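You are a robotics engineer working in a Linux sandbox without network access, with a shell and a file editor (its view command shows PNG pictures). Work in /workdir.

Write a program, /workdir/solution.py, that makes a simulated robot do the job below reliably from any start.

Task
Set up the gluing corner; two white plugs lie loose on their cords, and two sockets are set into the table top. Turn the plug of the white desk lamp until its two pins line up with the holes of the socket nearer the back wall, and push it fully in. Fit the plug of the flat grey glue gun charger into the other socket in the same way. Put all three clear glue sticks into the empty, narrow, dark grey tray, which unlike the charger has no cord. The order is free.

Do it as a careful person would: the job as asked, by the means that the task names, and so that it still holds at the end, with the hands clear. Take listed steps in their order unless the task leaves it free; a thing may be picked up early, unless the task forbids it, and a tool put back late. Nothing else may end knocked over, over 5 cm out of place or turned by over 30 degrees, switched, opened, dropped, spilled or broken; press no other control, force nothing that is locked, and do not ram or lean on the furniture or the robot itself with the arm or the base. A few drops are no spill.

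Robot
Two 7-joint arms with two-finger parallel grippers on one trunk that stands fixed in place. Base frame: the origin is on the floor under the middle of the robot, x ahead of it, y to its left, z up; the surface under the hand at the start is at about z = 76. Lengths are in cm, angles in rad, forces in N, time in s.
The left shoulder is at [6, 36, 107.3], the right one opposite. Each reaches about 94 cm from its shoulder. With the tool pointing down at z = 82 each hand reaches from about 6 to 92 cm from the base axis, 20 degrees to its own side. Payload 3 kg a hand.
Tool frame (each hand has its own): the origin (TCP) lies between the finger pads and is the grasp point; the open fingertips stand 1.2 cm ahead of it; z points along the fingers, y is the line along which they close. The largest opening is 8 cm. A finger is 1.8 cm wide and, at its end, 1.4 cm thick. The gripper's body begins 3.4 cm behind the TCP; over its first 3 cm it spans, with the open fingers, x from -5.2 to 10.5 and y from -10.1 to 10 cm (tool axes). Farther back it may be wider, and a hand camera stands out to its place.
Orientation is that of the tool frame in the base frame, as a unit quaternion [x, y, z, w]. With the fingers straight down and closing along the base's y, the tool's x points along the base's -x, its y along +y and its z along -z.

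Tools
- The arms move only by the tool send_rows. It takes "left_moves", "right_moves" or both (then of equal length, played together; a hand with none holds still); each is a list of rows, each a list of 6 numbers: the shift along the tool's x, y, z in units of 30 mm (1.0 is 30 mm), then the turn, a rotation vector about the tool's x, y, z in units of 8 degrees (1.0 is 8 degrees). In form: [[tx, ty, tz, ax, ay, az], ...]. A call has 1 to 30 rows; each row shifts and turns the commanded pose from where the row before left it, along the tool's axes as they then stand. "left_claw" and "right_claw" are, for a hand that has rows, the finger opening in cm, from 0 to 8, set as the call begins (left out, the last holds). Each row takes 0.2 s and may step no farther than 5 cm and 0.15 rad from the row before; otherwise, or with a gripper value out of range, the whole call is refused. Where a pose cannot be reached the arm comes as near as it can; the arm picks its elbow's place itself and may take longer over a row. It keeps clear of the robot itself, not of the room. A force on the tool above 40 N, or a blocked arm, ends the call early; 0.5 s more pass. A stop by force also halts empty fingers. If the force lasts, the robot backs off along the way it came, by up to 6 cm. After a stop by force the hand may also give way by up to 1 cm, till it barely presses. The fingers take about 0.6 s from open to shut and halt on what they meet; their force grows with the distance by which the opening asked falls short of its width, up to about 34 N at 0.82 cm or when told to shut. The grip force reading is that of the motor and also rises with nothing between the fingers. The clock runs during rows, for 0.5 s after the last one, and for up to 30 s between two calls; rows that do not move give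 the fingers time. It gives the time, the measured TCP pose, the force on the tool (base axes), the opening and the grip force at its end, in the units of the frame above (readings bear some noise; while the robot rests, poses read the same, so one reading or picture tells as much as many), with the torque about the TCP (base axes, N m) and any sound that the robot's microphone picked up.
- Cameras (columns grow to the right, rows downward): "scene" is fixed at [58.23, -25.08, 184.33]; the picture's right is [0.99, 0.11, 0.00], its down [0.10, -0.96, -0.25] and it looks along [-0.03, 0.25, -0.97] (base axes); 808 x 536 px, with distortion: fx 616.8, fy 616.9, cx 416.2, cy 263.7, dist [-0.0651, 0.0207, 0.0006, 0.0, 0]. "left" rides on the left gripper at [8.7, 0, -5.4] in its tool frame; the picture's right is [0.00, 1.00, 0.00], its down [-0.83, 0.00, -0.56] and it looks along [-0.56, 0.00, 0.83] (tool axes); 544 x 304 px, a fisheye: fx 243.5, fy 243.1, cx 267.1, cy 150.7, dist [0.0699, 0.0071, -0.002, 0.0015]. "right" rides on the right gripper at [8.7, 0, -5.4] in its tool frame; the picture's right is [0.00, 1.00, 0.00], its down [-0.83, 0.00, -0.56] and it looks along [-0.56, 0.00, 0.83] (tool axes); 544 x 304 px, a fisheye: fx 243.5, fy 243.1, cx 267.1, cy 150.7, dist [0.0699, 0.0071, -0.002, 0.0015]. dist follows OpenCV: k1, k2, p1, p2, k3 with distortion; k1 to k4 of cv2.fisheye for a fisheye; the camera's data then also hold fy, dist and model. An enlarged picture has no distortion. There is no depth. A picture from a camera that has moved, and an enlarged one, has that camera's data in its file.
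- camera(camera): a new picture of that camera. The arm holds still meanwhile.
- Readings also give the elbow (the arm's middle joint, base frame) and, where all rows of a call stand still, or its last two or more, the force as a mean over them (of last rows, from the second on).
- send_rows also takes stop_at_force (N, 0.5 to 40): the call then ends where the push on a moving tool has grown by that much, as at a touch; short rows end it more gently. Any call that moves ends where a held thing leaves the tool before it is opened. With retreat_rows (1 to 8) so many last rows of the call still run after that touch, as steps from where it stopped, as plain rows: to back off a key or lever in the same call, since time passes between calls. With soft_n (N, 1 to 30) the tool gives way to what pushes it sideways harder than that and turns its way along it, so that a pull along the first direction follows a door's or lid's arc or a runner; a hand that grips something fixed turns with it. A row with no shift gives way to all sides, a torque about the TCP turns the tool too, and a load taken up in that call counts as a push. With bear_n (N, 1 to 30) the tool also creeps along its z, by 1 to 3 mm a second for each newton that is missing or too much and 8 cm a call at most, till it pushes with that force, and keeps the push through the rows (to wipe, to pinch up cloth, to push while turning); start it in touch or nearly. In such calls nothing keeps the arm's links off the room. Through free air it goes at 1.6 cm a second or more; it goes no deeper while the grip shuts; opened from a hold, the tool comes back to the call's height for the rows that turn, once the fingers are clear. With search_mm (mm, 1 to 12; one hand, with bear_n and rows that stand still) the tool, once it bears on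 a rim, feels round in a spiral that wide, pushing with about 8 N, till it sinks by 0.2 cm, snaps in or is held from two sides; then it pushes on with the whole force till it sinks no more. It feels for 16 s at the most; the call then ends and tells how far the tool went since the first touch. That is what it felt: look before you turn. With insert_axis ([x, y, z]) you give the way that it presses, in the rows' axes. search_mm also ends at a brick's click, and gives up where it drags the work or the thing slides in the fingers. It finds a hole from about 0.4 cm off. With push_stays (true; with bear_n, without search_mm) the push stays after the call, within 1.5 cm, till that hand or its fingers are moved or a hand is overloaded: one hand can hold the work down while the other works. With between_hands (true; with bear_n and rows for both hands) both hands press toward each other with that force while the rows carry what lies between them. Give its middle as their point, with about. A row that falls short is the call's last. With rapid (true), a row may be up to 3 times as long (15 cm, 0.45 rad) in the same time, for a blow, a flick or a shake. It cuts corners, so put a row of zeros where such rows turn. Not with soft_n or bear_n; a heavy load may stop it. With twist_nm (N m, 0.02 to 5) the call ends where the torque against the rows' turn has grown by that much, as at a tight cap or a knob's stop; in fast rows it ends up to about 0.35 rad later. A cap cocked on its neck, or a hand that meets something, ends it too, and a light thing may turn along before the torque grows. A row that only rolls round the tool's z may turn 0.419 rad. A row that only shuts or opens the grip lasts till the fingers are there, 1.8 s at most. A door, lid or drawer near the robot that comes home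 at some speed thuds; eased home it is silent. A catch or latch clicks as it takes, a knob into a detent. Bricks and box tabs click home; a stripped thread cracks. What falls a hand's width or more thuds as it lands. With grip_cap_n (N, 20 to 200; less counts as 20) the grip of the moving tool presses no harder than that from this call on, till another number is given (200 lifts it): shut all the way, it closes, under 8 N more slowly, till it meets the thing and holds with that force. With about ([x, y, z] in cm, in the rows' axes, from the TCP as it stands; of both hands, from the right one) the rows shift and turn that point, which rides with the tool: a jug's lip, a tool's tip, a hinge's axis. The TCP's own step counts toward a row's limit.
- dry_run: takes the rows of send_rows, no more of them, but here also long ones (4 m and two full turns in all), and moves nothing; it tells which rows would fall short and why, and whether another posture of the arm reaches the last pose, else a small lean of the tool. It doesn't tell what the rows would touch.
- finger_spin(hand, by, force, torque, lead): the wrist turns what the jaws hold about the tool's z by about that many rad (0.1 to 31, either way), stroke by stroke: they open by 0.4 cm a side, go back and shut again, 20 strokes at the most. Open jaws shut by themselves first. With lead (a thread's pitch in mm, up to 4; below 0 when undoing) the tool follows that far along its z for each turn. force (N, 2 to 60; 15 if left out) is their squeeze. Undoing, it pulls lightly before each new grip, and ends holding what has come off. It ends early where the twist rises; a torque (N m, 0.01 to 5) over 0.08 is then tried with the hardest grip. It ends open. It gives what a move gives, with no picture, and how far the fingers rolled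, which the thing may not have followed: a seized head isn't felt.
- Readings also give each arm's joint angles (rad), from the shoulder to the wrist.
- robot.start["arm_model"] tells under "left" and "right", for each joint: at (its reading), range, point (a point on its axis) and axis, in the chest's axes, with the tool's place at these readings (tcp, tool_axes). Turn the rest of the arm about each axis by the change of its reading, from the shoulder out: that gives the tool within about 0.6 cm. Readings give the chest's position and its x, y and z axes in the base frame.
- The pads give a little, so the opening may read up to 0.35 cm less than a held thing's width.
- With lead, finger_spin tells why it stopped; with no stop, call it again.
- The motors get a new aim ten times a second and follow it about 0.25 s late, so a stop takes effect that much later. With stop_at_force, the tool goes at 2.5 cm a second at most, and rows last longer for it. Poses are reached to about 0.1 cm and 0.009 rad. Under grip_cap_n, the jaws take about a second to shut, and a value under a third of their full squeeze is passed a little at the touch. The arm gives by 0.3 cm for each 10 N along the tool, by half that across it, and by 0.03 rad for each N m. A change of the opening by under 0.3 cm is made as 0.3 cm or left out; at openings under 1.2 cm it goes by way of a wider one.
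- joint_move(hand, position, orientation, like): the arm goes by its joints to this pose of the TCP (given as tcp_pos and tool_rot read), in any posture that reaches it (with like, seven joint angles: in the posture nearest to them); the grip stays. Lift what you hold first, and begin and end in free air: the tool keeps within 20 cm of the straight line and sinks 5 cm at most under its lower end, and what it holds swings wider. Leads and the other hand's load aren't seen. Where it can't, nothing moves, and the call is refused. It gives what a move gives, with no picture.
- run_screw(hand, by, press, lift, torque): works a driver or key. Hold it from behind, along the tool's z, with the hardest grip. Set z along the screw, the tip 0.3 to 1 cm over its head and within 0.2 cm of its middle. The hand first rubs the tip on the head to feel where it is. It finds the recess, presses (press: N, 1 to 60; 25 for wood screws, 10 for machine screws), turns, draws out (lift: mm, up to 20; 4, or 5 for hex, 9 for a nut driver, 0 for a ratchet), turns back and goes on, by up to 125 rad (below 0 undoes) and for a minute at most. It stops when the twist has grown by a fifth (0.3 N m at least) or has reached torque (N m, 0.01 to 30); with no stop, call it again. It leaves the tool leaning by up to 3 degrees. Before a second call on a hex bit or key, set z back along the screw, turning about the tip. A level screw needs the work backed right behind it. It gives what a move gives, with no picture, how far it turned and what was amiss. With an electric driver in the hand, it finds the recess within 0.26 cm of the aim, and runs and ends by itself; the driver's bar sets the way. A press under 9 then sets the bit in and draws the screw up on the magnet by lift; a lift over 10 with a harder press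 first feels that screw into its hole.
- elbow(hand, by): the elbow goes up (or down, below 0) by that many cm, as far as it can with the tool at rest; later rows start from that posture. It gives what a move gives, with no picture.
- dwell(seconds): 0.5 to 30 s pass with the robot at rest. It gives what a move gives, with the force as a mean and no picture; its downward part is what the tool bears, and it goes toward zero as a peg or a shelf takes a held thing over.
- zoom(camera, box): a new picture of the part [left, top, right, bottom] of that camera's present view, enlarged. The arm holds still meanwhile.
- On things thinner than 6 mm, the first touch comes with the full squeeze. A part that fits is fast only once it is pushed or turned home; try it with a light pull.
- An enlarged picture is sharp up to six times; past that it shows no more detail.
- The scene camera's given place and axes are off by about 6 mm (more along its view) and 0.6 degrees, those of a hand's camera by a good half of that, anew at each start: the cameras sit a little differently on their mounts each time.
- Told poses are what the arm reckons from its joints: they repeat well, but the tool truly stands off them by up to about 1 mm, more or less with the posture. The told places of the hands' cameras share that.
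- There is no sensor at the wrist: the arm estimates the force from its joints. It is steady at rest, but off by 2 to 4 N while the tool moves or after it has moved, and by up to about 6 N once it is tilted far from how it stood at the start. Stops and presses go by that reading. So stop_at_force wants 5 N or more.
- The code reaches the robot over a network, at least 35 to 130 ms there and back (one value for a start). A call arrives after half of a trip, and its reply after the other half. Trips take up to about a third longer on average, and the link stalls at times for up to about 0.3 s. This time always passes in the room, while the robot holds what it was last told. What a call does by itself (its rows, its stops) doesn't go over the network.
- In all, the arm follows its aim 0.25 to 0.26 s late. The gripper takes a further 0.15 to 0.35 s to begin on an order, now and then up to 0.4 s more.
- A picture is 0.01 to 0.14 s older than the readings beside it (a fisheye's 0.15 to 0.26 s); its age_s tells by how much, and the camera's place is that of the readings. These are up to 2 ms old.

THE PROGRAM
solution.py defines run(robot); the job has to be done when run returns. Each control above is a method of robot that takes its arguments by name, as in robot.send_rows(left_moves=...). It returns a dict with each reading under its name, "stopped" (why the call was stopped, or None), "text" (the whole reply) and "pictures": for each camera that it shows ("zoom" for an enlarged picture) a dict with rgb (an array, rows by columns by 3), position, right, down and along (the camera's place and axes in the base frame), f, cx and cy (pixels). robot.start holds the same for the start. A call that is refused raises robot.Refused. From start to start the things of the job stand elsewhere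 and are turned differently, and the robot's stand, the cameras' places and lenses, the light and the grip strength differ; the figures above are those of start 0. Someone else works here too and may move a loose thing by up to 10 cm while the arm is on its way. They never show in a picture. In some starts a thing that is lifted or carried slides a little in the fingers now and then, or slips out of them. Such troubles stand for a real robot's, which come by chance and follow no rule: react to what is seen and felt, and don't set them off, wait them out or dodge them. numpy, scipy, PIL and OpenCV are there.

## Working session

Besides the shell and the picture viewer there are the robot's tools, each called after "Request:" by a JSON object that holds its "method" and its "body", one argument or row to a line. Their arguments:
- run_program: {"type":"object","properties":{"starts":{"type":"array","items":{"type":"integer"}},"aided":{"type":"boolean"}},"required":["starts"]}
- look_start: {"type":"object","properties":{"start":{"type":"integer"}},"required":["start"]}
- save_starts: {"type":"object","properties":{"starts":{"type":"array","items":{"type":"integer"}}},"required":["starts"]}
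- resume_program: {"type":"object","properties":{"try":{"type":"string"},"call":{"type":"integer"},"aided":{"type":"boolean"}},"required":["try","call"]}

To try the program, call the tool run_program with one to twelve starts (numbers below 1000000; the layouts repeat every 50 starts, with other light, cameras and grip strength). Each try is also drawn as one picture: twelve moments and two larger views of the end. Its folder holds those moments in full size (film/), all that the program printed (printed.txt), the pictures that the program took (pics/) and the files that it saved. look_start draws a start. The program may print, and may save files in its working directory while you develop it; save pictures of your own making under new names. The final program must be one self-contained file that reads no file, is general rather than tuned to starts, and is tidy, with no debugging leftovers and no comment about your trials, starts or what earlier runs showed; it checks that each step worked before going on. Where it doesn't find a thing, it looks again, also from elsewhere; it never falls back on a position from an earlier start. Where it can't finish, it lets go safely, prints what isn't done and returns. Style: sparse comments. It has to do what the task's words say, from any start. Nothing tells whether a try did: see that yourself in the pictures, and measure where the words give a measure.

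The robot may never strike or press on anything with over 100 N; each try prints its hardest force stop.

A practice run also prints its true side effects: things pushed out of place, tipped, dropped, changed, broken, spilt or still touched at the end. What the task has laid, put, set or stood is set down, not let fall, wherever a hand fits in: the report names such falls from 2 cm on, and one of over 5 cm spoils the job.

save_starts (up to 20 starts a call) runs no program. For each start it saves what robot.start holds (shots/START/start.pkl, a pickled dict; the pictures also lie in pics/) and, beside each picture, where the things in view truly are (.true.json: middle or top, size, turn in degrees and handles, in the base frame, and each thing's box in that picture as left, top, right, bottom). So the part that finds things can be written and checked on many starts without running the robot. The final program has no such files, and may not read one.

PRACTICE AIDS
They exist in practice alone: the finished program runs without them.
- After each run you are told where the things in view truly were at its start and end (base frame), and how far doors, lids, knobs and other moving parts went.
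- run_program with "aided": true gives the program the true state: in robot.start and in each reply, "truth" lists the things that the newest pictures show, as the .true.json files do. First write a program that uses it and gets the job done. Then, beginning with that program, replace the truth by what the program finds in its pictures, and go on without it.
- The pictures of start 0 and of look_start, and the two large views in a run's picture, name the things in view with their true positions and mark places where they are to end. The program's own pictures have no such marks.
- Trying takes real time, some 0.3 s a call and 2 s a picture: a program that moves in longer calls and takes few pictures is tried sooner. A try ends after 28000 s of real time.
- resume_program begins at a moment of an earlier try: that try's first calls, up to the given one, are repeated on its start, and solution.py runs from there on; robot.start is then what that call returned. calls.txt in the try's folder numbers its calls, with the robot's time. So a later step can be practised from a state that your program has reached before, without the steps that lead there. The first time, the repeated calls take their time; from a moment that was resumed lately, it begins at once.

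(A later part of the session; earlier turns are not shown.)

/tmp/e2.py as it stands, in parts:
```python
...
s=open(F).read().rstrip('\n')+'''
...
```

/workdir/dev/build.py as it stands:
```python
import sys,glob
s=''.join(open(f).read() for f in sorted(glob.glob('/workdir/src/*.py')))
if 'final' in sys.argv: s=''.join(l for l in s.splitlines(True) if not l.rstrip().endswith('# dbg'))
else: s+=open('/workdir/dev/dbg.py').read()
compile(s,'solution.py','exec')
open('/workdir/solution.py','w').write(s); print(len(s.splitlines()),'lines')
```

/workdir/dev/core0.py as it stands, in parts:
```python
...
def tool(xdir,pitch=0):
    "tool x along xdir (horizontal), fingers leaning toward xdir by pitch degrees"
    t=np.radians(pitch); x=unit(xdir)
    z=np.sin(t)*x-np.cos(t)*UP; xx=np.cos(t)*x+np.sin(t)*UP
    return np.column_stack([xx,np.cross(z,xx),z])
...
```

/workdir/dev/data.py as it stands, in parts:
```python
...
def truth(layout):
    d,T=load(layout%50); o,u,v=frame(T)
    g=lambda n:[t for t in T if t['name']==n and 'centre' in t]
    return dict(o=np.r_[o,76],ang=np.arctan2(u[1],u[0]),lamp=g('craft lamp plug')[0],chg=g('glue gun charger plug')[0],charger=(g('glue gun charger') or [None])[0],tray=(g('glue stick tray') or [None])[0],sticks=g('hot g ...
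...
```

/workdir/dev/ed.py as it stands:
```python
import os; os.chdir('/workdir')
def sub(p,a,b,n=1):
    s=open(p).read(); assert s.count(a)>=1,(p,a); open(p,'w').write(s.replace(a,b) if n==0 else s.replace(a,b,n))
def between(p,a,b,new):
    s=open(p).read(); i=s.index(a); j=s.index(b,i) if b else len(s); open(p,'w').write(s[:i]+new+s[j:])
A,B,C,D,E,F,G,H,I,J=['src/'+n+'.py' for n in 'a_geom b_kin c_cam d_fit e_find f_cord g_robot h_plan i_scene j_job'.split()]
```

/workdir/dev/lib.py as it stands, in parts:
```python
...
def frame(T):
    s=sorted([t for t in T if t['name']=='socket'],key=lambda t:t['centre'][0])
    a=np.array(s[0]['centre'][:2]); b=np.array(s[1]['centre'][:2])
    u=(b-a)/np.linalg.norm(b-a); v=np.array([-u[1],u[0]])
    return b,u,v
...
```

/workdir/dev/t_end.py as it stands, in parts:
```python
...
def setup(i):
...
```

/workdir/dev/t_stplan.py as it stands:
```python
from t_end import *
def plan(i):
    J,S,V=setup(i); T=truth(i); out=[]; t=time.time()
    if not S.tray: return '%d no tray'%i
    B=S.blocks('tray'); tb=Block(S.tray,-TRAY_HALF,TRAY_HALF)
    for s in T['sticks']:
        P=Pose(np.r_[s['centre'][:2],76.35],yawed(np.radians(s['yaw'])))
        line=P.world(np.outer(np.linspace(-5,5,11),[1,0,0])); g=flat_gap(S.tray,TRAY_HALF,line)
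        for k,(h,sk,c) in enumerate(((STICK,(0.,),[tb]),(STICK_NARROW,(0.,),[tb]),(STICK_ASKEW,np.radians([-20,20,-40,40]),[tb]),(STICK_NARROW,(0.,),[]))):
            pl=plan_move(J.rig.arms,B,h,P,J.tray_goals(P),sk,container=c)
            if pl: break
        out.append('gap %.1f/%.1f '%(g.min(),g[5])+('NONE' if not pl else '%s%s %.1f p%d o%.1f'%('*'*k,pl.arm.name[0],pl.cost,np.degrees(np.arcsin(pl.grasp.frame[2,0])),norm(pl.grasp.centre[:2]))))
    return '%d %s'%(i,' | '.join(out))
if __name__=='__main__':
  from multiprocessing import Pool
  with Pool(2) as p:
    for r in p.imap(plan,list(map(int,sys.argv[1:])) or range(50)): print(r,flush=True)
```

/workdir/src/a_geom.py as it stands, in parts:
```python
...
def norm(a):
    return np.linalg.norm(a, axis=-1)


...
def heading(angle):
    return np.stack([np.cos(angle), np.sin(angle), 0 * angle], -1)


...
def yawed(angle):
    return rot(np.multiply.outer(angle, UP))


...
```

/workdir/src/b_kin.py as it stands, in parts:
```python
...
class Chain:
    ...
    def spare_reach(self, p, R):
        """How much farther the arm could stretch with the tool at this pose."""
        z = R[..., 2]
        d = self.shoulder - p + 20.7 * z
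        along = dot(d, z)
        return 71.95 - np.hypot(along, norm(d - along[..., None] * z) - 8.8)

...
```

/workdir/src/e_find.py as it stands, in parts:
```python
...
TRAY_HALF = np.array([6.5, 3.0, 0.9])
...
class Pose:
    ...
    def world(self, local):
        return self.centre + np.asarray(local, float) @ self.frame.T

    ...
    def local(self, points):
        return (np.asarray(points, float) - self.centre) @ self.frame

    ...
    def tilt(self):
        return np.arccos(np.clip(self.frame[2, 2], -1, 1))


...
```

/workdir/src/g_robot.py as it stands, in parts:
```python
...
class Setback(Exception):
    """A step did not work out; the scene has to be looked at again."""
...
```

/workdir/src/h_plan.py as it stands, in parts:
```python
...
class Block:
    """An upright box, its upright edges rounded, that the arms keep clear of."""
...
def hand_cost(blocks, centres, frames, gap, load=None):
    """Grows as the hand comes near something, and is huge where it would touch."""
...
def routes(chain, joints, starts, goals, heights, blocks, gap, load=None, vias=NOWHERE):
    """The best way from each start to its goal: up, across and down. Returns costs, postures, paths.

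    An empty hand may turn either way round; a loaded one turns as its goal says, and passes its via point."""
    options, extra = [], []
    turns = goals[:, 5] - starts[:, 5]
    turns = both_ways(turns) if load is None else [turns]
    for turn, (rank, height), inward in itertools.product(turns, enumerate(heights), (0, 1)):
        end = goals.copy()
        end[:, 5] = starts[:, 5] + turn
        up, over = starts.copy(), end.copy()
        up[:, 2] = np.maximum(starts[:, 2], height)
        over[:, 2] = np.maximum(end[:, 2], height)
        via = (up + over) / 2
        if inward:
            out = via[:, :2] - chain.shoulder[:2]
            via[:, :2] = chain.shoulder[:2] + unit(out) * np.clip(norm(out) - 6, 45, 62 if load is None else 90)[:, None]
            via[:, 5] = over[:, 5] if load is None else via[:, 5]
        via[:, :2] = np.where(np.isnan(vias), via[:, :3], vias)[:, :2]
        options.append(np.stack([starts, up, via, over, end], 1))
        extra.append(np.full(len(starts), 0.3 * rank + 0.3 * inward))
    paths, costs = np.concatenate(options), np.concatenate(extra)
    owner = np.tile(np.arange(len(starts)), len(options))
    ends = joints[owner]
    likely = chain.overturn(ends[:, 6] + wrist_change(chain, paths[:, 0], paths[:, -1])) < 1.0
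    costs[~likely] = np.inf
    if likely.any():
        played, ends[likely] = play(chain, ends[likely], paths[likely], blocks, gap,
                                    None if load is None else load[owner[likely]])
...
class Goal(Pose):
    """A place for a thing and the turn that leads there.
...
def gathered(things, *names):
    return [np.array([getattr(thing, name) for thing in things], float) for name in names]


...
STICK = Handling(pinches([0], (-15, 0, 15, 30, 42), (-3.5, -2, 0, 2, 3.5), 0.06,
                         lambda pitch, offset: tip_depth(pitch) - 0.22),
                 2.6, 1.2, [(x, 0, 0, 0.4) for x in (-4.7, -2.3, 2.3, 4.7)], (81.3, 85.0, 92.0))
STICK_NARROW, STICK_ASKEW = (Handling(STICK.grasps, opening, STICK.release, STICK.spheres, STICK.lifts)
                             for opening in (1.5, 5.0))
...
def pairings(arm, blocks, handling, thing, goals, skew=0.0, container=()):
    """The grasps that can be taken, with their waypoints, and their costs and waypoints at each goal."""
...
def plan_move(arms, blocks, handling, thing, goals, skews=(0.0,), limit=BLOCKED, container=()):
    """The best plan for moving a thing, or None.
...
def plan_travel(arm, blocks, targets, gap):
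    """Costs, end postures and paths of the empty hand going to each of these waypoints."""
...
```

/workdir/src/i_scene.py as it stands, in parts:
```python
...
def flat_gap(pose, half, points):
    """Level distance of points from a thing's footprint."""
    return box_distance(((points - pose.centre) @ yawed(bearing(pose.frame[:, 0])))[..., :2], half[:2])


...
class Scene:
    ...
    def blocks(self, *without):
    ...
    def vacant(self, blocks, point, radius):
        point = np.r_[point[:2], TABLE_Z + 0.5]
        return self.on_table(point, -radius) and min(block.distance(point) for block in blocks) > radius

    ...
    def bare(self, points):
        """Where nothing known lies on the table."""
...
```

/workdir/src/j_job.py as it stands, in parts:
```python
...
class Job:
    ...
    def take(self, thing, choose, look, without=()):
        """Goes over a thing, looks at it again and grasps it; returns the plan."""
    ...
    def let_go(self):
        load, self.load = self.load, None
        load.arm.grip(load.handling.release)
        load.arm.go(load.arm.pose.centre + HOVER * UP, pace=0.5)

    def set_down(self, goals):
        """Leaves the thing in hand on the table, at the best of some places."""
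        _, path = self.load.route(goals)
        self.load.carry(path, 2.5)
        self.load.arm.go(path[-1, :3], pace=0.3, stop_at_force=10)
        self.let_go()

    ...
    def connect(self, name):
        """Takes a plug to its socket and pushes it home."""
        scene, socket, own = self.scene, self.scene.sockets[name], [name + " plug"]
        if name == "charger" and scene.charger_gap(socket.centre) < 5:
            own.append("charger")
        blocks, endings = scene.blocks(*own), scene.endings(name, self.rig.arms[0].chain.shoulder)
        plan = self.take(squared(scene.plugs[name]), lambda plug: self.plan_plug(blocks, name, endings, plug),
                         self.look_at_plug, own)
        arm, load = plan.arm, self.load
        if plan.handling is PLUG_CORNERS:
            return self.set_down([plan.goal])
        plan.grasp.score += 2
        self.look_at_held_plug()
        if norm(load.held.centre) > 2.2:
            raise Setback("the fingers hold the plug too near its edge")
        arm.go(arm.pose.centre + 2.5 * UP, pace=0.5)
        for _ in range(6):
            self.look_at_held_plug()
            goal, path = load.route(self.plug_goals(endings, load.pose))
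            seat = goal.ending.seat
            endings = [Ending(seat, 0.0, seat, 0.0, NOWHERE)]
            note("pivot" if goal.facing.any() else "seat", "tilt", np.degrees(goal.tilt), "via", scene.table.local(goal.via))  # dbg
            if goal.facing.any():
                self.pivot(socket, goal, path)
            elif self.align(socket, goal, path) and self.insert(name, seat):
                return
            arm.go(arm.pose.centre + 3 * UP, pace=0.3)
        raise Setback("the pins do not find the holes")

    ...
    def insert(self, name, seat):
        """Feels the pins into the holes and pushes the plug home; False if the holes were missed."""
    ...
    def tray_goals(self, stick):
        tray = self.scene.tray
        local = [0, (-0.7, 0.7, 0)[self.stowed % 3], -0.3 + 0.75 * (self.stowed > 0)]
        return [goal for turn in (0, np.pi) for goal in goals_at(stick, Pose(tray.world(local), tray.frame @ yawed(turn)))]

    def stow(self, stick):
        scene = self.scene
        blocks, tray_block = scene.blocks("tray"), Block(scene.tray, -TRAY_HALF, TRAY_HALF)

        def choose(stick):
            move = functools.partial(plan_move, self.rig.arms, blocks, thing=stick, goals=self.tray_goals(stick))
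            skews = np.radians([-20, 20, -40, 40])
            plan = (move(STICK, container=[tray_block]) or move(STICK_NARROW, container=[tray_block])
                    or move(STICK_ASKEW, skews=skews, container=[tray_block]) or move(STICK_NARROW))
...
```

```bash
cd /workdir/dev && cat > /tmp/q.py <<'E'
import sys; sys.path.insert(0,'/workdir/dev')
from t_end import *
np.set_printoptions(precision=1,suppress=True,linewidth=200)
J,S,V=setup(11); T=truth(11); s=T['sticks'][0]; arm=J.rig.arms[1]
P=Pose(np.r_[s['centre'][:2],76.35],yawed(np.radians(s['yaw']))); B=S.blocks('tray')
c,f,sc=gathered(STICK.grasps,'centre','frame','score'); c,f=P.world(c),P.frame@f
sp=arm.chain.spare_reach(c,f); hc=hand_cost(B,c,f,2.6)
for k in np.flatnonzero(sp>-0.2):
    g=STICK.grasps[k]; print(g.centre,np.degrees(np.arcsin(g.frame[2,0])).round(),sp[k].round(1),hc[k].round(1),[hand_cost([b],c[k:k+1],f[k:k+1],2.6)[0].round() for b in B])
gr,pk,costs,pl=pairings(arm,B,STICK,P,J.tray_goals(P)); print(costs)
if len(gr): print(plan_travel(arm,B,pk,2.6)[0])
E
python3 /tmp/q.py
```

```text
[3.5 0.  1.2] -15.0 -0.1 76.4 [np.float64(0.0), np.float64(0.0), np.float64(0.0), np.float64(0.0), np.float64(61.0), np.float64(76.0), np.float64(0.0), np.float64(0.0), np.float64(0.0), np.float64(0.0), np.float64(0.0), np.float64(0.0), np.float64(0.0), np.float64(0.0)]
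[3.5 0.  1.2] 15.0 -0.1 60.6 [np.float64(0.0), np.float64(0.0), np.float64(0.0), np.float64(0.0), np.float64(61.0), np.float64(1.0), np.float64(0.0), np.float64(0.0), np.float64(0.0), np.float64(0.0), np.float64(0.0), np.float64(0.0), np.float64(0.0), np.float64(0.0)]
[0.  0.  1.3] 30.0 -0.1 106.1 [np.float64(0.0), np.float64(0.0), np.float64(0.0), np.float64(0.0), np.float64(106.0), np.float64(75.0), np.float64(0.0), np.float64(0.0), np.float64(0.0), np.float64(0.0), np.float64(0.0), np.float64(0.0), np.float64(0.0), np.float64(0.0)]
[2.  0.  1.3] 30.0 1.5 67.0 [np.float64(0.0), np.float64(0.0), np.float64(0.0), np.float64(0.0), np.float64(67.0), np.float64(1.0), np.float64(0.0), np.float64(0.0), np.float64(0.0), np.float64(0.0), np.float64(0.0), np.float64(0.0), np.float64(0.0), np.float64(0.0)]
[3.5 0.  1.3] 30.0 2.6 0.7 [np.float64(0.0), np.float64(0.0), np.float64(0.0), np.float64(0.0), np.float64(1.0), np.float64(1.0), np.float64(0.0), np.float64(0.0), np.float64(0.0), np.float64(0.0), np.float64(0.0), np.float64(0.0), np.float64(0.0), np.float64(0.0)]
[0.  0.  1.3] 42.0 1.3 85.9 [np.float64(0.0), np.float64(0.0), np.float64(0.0), np.float64(0.0), np.float64(86.0), np.float64(1.0), np.float64(0.0), np.float64(0.0), np.float64(0.0), np.float64(0.0), np.float64(0.0), np.float64(0.0), np.float64(0.0), np.float64(0.0)]
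[2.  0.  1.3] 42.0 2.8 1.5 [np.float64(0.0), np.float64(0.0), np.float64(0.0), np.float64(0.0), np.float64(2.0), np.float64(1.0), np.float64(0.0), np.float64(0.0), np.float64(0.0), np.float64(0.0), np.float64(0.0), np.float64(0.0), np.float64(0.0), np.float64(0.0)]
[3.5 0.  1.3] 42.0 4.0 0.8 [np.float64(0.0), np.float64(0.0), np.float64(0.0), np.float64(0.0), np.float64(0.0), np.float64(1.0), np.float64(0.0), np.float64(0.0), np.float64(0.0), np.float64(0.0), np.float64(0.0), np.float64(0.0), np.float64(0.0), np.float64(0.0)]
[[inf inf 4.  inf]
 [inf inf 3.1 inf]
 [inf inf 4.3 inf]]
[1.9 2.7 1.2]
```

```bash
cd /workdir/dev && cat >> /tmp/q.py <<'E'
print('---'); goals=J.tray_goals(P); print([np.degrees(g.turn).round() for g in goals])
co,jo,_=plan_travel(arm,B,pk,2.6); print(jo)
load=STICK.load(*gathered(gr,'centre','frame'))
for h in (81.3,85,92):
  r=routes(arm.chain,jo,pk,pl[:,2],(h,),B,1.2,load); print(h,r[0],r[1])
print(pk,pl[:,2],arm.point,arm.joints)
E
python3 /tmp/q.py | sed -n '/---/,$p'
```

```text
---
[np.float64(-120.0), np.float64(240.0), np.float64(60.0), np.float64(-300.0)]
[[ 0.1  1.3 -0.2  1.   0.8  0.6  2. ]
 [-0.   1.3  0.1  1.   0.9  0.5  1.7]
 [-0.   1.2  0.1  1.1  0.9  0.4  1.7]]
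81.3 [87.  61.6 63.4] [[ 1.3  0.8 -0.9  1.5  1.5  0.3  2. ]
 [ 0.6  1.2 -0.1  0.9  2.4 -0.5  1.4]
 [ 0.7  1.2 -0.2  1.   2.4 -0.5  1.5]]
85 [90.2 72.1 69. ] [[ 1.4  0.5 -0.9  1.8  1.5 -0.1  2. ]
 [ 0.5  1.1  0.1  1.2  2.  -0.5  1.7]
 [ 0.6  1.2 -0.1  1.1  2.2 -0.5  1.6]]
92 [91.3 84.3 79.9] [[ 0.8  0.6 -0.2  1.7  1.9 -0.4  1.9]
 [ 0.7  1.2 -0.3  1.   2.7 -0.5  1.4]
 [ 0.8  1.2 -0.5  1.   2.8 -0.5  1.2]]
[[89.9 31.9 77.6 -0.3 -0.4 -0.7]
 [91.  31.  77.6 -0.5 -0.6 -0.7]
 [89.9 31.9 77.6 -0.5 -0.6 -0.7]] [[74.4 12.2 77.9  0.2 -0.5  0.4]
 [75.8 12.7 77.9  0.3 -0.7  0.4]
 [74.4 12.2 77.9  0.3 -0.7  0.4]] [ 63.3  25.6 100.3   0.   -0.    3.1] [ 0.1  0.2  0.1  2.  -0.   0.9  0.2]
```

```bash
cd /workdir && python3 - <<'E'
import sys; sys.path.insert(0,'dev')
from ed import *
sub(H,'''    for turn, (rank, height), inward in itertools.product(turns, enumerate(heights), (0, 1)):''','''    for turn, (rank, height), (inward, lean) in itertools.product(turns, enumerate(heights), ((0, 1), (1, 1), (1, 0))):''')
sub(H,'''        via = (up + over) / 2
''','''        via = (up + over) / 2 * [1, 1, 1, lean, lean, 1]
''')
sub(H,"0.3 * rank + 0.3 * inward))","0.3 * rank + 0.3 * inward + 0.3 * (1 - lean)))")
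E
python3 dev/build.py; cd dev; OMP_NUM_THREADS=1 python3 t_stplan.py 11 47 ; python3 /tmp/q.py | sed -n '/---/,$p'
```

```text
2359 lines
11 gap 14.6/14.6 NONE | gap 2.6/7.4 l 1.3 p29 o0.0 | gap 10.2/14.9 l 1.6 p-14 o0.0
47 gap 8.9/10.9 l 5.0 p42 o3.5 | gap 23.8/23.9 r 1.3 p29 o0.0 | gap 14.8/14.9 l 1.4 p29 o0.0
---
[np.float64(-120.0), np.float64(240.0), np.float64(60.0), np.float64(-300.0)]
[[ 0.1  1.3 -0.2  1.   0.8  0.6  2. ]
 [-0.   1.3  0.1  1.   0.9  0.5  1.7]
 [-0.   1.2  0.1  1.1  0.9  0.4  1.7]]
81.3 [89.4 65.2 62.9] [[ 1.4  0.9 -1.1  1.6  1.7  0.3  2. ]
 [ 0.5  1.2 -0.   0.9  2.2 -0.5  1.5]
 [ 0.7  1.2 -0.4  0.9  2.7 -0.5  1.3]]
85 [86.7 71.6 65.7] [[ 1.6  0.9 -1.1  1.7  1.4  0.5  2. ]
 [ 0.7  1.1 -0.2  1.1  2.4 -0.5  1.5]
 [ 0.8  1.2 -0.6  0.9  2.8 -0.5  1.1]]
92 [86.4 82.  80.2] [[ 1.8  1.1 -1.3  1.8  1.7  0.6  2. ]
 [ 1.5  0.8 -0.9  1.8  1.7  0.   2. ]
 [ 0.8  1.3 -0.5  1.   2.8 -0.5  1.3]]
[[89.9 31.9 77.6 -0.3 -0.4 -0.7]
 [91.  31.  77.6 -0.5 -0.6 -0.7]
 [89.9 31.9 77.6 -0.5 -0.6 -0.7]] [[74.4 12.2 77.9  0.2 -0.5  0.4]
 [75.8 12.7 77.9  0.3 -0.7  0.4]
 [74.4 12.2 77.9  0.3 -0.7  0.4]] [ 63.3  25.6 100.3   0.   -0.    3.1] [ 0.1  0.2  0.1  2.  -0.   0.9  0.2]
```

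```bash
cd /workdir && python3 - <<'E'
import sys; sys.path.insert(0,'dev')
from ed import *
sub(H,'''(inward, lean) in itertools.product(turns, enumerate(heights), ((0, 1), (1, 1), (1, 0))):''','''inward in itertools.product(turns, enumerate(heights), (0, 1)):''')
sub(H,''' * [1, 1, 1, lean, lean, 1]''','')
sub(H," + 0.3 * (1 - lean)","")
between(J,'''    def stow(self, stick):''','''        load = self.load
        if not 0.25 < arm.gap < 1.0:''','''    def staging_goals(self, blocks, stick):
        """Bare places toward the tray, for a stick that cannot be brought into it in one grasp."""
        scene, goals = self.scene, []
        for far, way, turn in itertools.product((7, 13, 22), np.arange(8) * np.pi / 4, (-0.6, 0, 0.6)):
            pose = Pose(stick.centre + far * heading(way), yawed(turn) @ stick.frame)
            line = pose.world(np.outer([-5, 0, 5], [1, 0, 0]))
            if scene.bare(line).all() and all(scene.vacant(blocks, point, 5.0) for point in line):
                goals.append(Goal(pose, 0.3 * norm(pose.centre - scene.tray.centre), turn))
        return goals

    def plan_stick(self, stick):
        scene, arms, goals = self.scene, self.rig.arms, self.tray_goals(stick)
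        blocks, tray = scene.blocks("tray"), [Block(scene.tray, -TRAY_HALF, TRAY_HALF)]
        for staging in (False, True):
            goals = self.staging_goals(blocks + tray, stick) if staging else goals
            for handling, skews in ((STICK, [0]), (STICK_NARROW, [0]), (STICK_ASKEW, [-20, 20, -40, 40])):
                plan = goals and plan_move(arms, blocks, handling, stick, goals, np.radians(skews), container=tray)
                if plan:
                    return plan
        scene.mirages.append(stick.centre)
        return plan_move(arms, blocks, STICK_NARROW, stick, self.tray_goals(stick))

    def stow(self, stick):
        scene = self.scene
        plan = self.take(stick, self.plan_stick, self.look_at_stick, ("tray",))
        arm, load = plan.arm, self.load
''')
sub(J,'''        arm, load = plan.arm, self.load
        load = self.load
        if not 0.25 < arm.gap < 1.0:
            raise Setback("the glue stick is not in the fingers")
''','''        arm, load = plan.arm, self.load
        if not 0.25 < arm.gap < 1.0:
            raise Setback("the glue stick is not in the fingers")
        if flat_gap(scene.tray, TRAY_HALF, plan.goal.centre) > 0:
            return self.set_down([plan.goal])
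''')
E
cat > dev/t_stplan.py <<'E'
from t_end import *
def plan(i):
    J,S,V=setup(i); T=truth(i); out=[]; t=time.time()
    if not S.tray: return '%d no tray'%i
    for s in T['sticks']:
        P=Pose(np.r_[s['centre'][:2],76.35],yawed(np.radians(s['yaw'])))
        pl=J.plan_stick(P)
        out.append(('NONE' if not pl else '%s %.1f op%.1f p%d o%.1f %s'%(pl.arm.name[0],pl.cost,pl.handling.opening,np.degrees(np.arcsin(pl.grasp.frame[2,0])),norm(pl.grasp.centre[:2]),'' if flat_gap(S.tray,TRAY_HALF,pl.goal.centre)<=0 else 'STAGE %s'%S.table.local(pl.goal.centre).round())))
    return '%d %s %.0fs'%(i,' | '.join(out),time.time()-t)
if __name__=='__main__':
  from multiprocessing import Pool
  with Pool(2) as p:
    for r in p.imap(plan,list(map(int,sys.argv[1:])) or range(50)): print(r,flush=True)
E
python3 dev/build.py; cd dev; OMP_NUM_THREADS=1 python3 t_stplan.py 11 47 16
```

```text
2373 lines
11 l 10.1 op2.6 p42 o3.5 STAGE [-55.  46.  -1.] | l 1.3 op2.6 p29 o0.0  | l 1.6 op2.6 p-14 o0.0  2s
47 l 5.0 op2.6 p42 o3.5  | r 1.3 op2.6 p29 o0.0  | l 1.4 op2.6 p29 o0.0  2s
16 l 1.3 op2.6 p29 o0.0  | l 1.4 op2.6 p29 o0.0  | r 2.1 op2.6 p-14 o2.0  3s
```

```bash
cd /workdir && python3 - <<'E'
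import sys; sys.path.insert(0,'dev')
from ed import *
sub(J,'''        scene.mirages.append(stick.centre)
        return plan_move(arms, blocks, STICK_NARROW, stick, self.tray_goals(stick))
''','''        plan = plan_move(arms, blocks, STICK_NARROW, stick, self.tray_goals(stick))
        scene.mirages += [stick.centre] * (plan is None)
        return plan
''')
E
python3 dev/build.py
cat > dev/sum.sh <<'E'
#!/bin/bash
# sum.sh BATCH: steps and setbacks of each run
for d in /workdir/runs/$1*; do echo "== $(basename $d): $(grep "STEP\|SETBACK\|\] pivot \|passed its limit\|left the tool\|press lean\|searched" $d/log.txt | sed 's/^\[\([0-9]*\) [0-9]*s\] */\1:/; s/STEP //; s/SETBACK /!/; s/stopped:.*limit at \([0-9]*\) N.*/\1N/; s/stopped:.*left the tool.*/SLIP/; s/pivot tilt.*/pivot/; s/press lean.*/press/' | tr '\n' ' ')"; grep -h "Not done\|Giving\|Error" $d/printed.txt; done
E
chmod +x dev/sum.sh
```

```text
2374 lines
```

Request:
{"method": "run_program", "body": {
  "starts": [311],
  "aided": true
}}

```text
start 311: the program ran to its end; ended at 303 s after 167 calls; force stops 0; side effects: none; picture: runs/020_start311/film.png
truly, at the start (base frame, cm): glue gun charger plug middle [88.6, -23.1, 78.1], turned 55.0 degrees; socket middle [75.1, -31.7, 75.8], turned -140.0 degrees; craft lamp plug middle [97.7, -38.5, 78.1], turned 105.0 degrees; socket middle [87.7, -46.6, 75.8], turned -140.0 degrees; hot glue stick middle [92.6, 29.8, 76.3], turned 141.0 degrees; glue stick tray top [77.4, 14.1, 76.2], turned 21.0 degrees; hot glue stick middle [66.1, 5.1, 76.3], turned -159.0 degrees; hot glue stick middle [74.8, 32.3, 76.3], turned -51.0 degrees; glue stick tray middle [77.4, 14.1, 76.9], turned 21.0 degrees; spray paint button middle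 [69.1, -60.3, 104.4], slid to -0.0 (shut 0.0, open 0.2); polishing cloth middle [46.0, -53.2, 88.3], its own corners [[47.7, -34.9, 88.3], [28.4, -50.7, 88.3], [44.1, -70.4, 88.3], [63.4, -54.7, 88.4]], 100% lying open; silver spray paint middle [69.1, -60.3, 95.8], turned -140.0 degrees; glue gun charger middle [78.7, -40.5, 77.1], turned 52.0 degrees; spray bottle middle [57.7, -68.5, 101.5], turned -140.0 degrees; glue gun charger cord middle [88.9, -30.0, 77.3]; silicone glue mat middle [97.2, 8.2, 76.1], turned -138.0 degrees
truly, at the end (base frame, cm): glue gun charger plug middle [75.2, -31.7, 77.2], turned -140.0 degrees; socket middle [75.1, -31.7, 75.8], turned -140.0 degrees; craft lamp plug middle [97.7, -38.5, 78.1], turned 105.0 degrees; socket middle [87.7, -46.6, 75.8], turned -140.0 degrees; hot glue stick middle [76.8, 15.9, 76.6], turned -164.0 degrees; glue stick tray top [77.1, 14.6, 76.2], turned 16.0 degrees; hot glue stick middle [76.8, 14.9, 76.6], turned -161.0 degrees; hot glue stick middle [77.2, 12.5, 76.6], turned -163.0 degrees; polishing cloth middle [46.0, -53.2, 88.3], its own corners [[47.7, -34.9, 88.3], [28.4, -50.7, 88.3], [44.1, -70.4, 88.3], [63.4, -54.7, 88.4]], 100% lying open; spray bottle middle [57.7, -68.5, 101.5], turned -140.0 degrees; spray paint button middle [69.1, -60.3, 104.4], slid to -0.0 (shut 0.0, open 0.2); acrylic ice crystal middle [43.6, -80.6, 104.5], turned -176.0 degrees; silver spray paint middle [69.1, -60.3, 95.8], turned -140.0 degrees; thread spool middle [43.8, -80.6, 98.6], turned 20.0 degrees; second left findings cabinet drawer middle [45.6, -82.7, 105.5], slid to 0.0 (shut 0.0, open 12.5); acrylic ice crystal middle [46.1, -83.2, 104.5], turned 159.0 degrees
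truly, parts that move: spray paint button slides from 0 (shut) to 2 (open) mm: -0 at the start, -0 to -0 on the way, -0 at the end; top craft chest drawer slides from 0 (shut) to 343 (open) mm: 0 at the start, 0 to 0 on the way, 0 at the end; glue gun trigger slides from 0 (shut) to 8 (open) mm: -0 at the start, -0 to -0 on the way, -0 at the end; glue gun switch slides from 0 (shut) to 7 (open) mm: 0 at the start, 0 to 0 on the way, 0 at the end; lamp key slides from 0 (shut) to 2 (open) mm: -0 at the start, -0 to -0 on the way, -0 at the end; second left findings cabinet drawer slides from 0 (shut) to 125 (open) mm: 0 at the start, 0 to 0 on the way, 0 at the end
Setback (lamp): no grasp was found
Setback (lamp): no grasp was found
Setback (lamp): no grasp was found
Setback (lamp): no grasp was found
Setback (lamp): no grasp was found
Setback (lamp): no grasp was found
Not done: the lamp's plug is not in its socket
```

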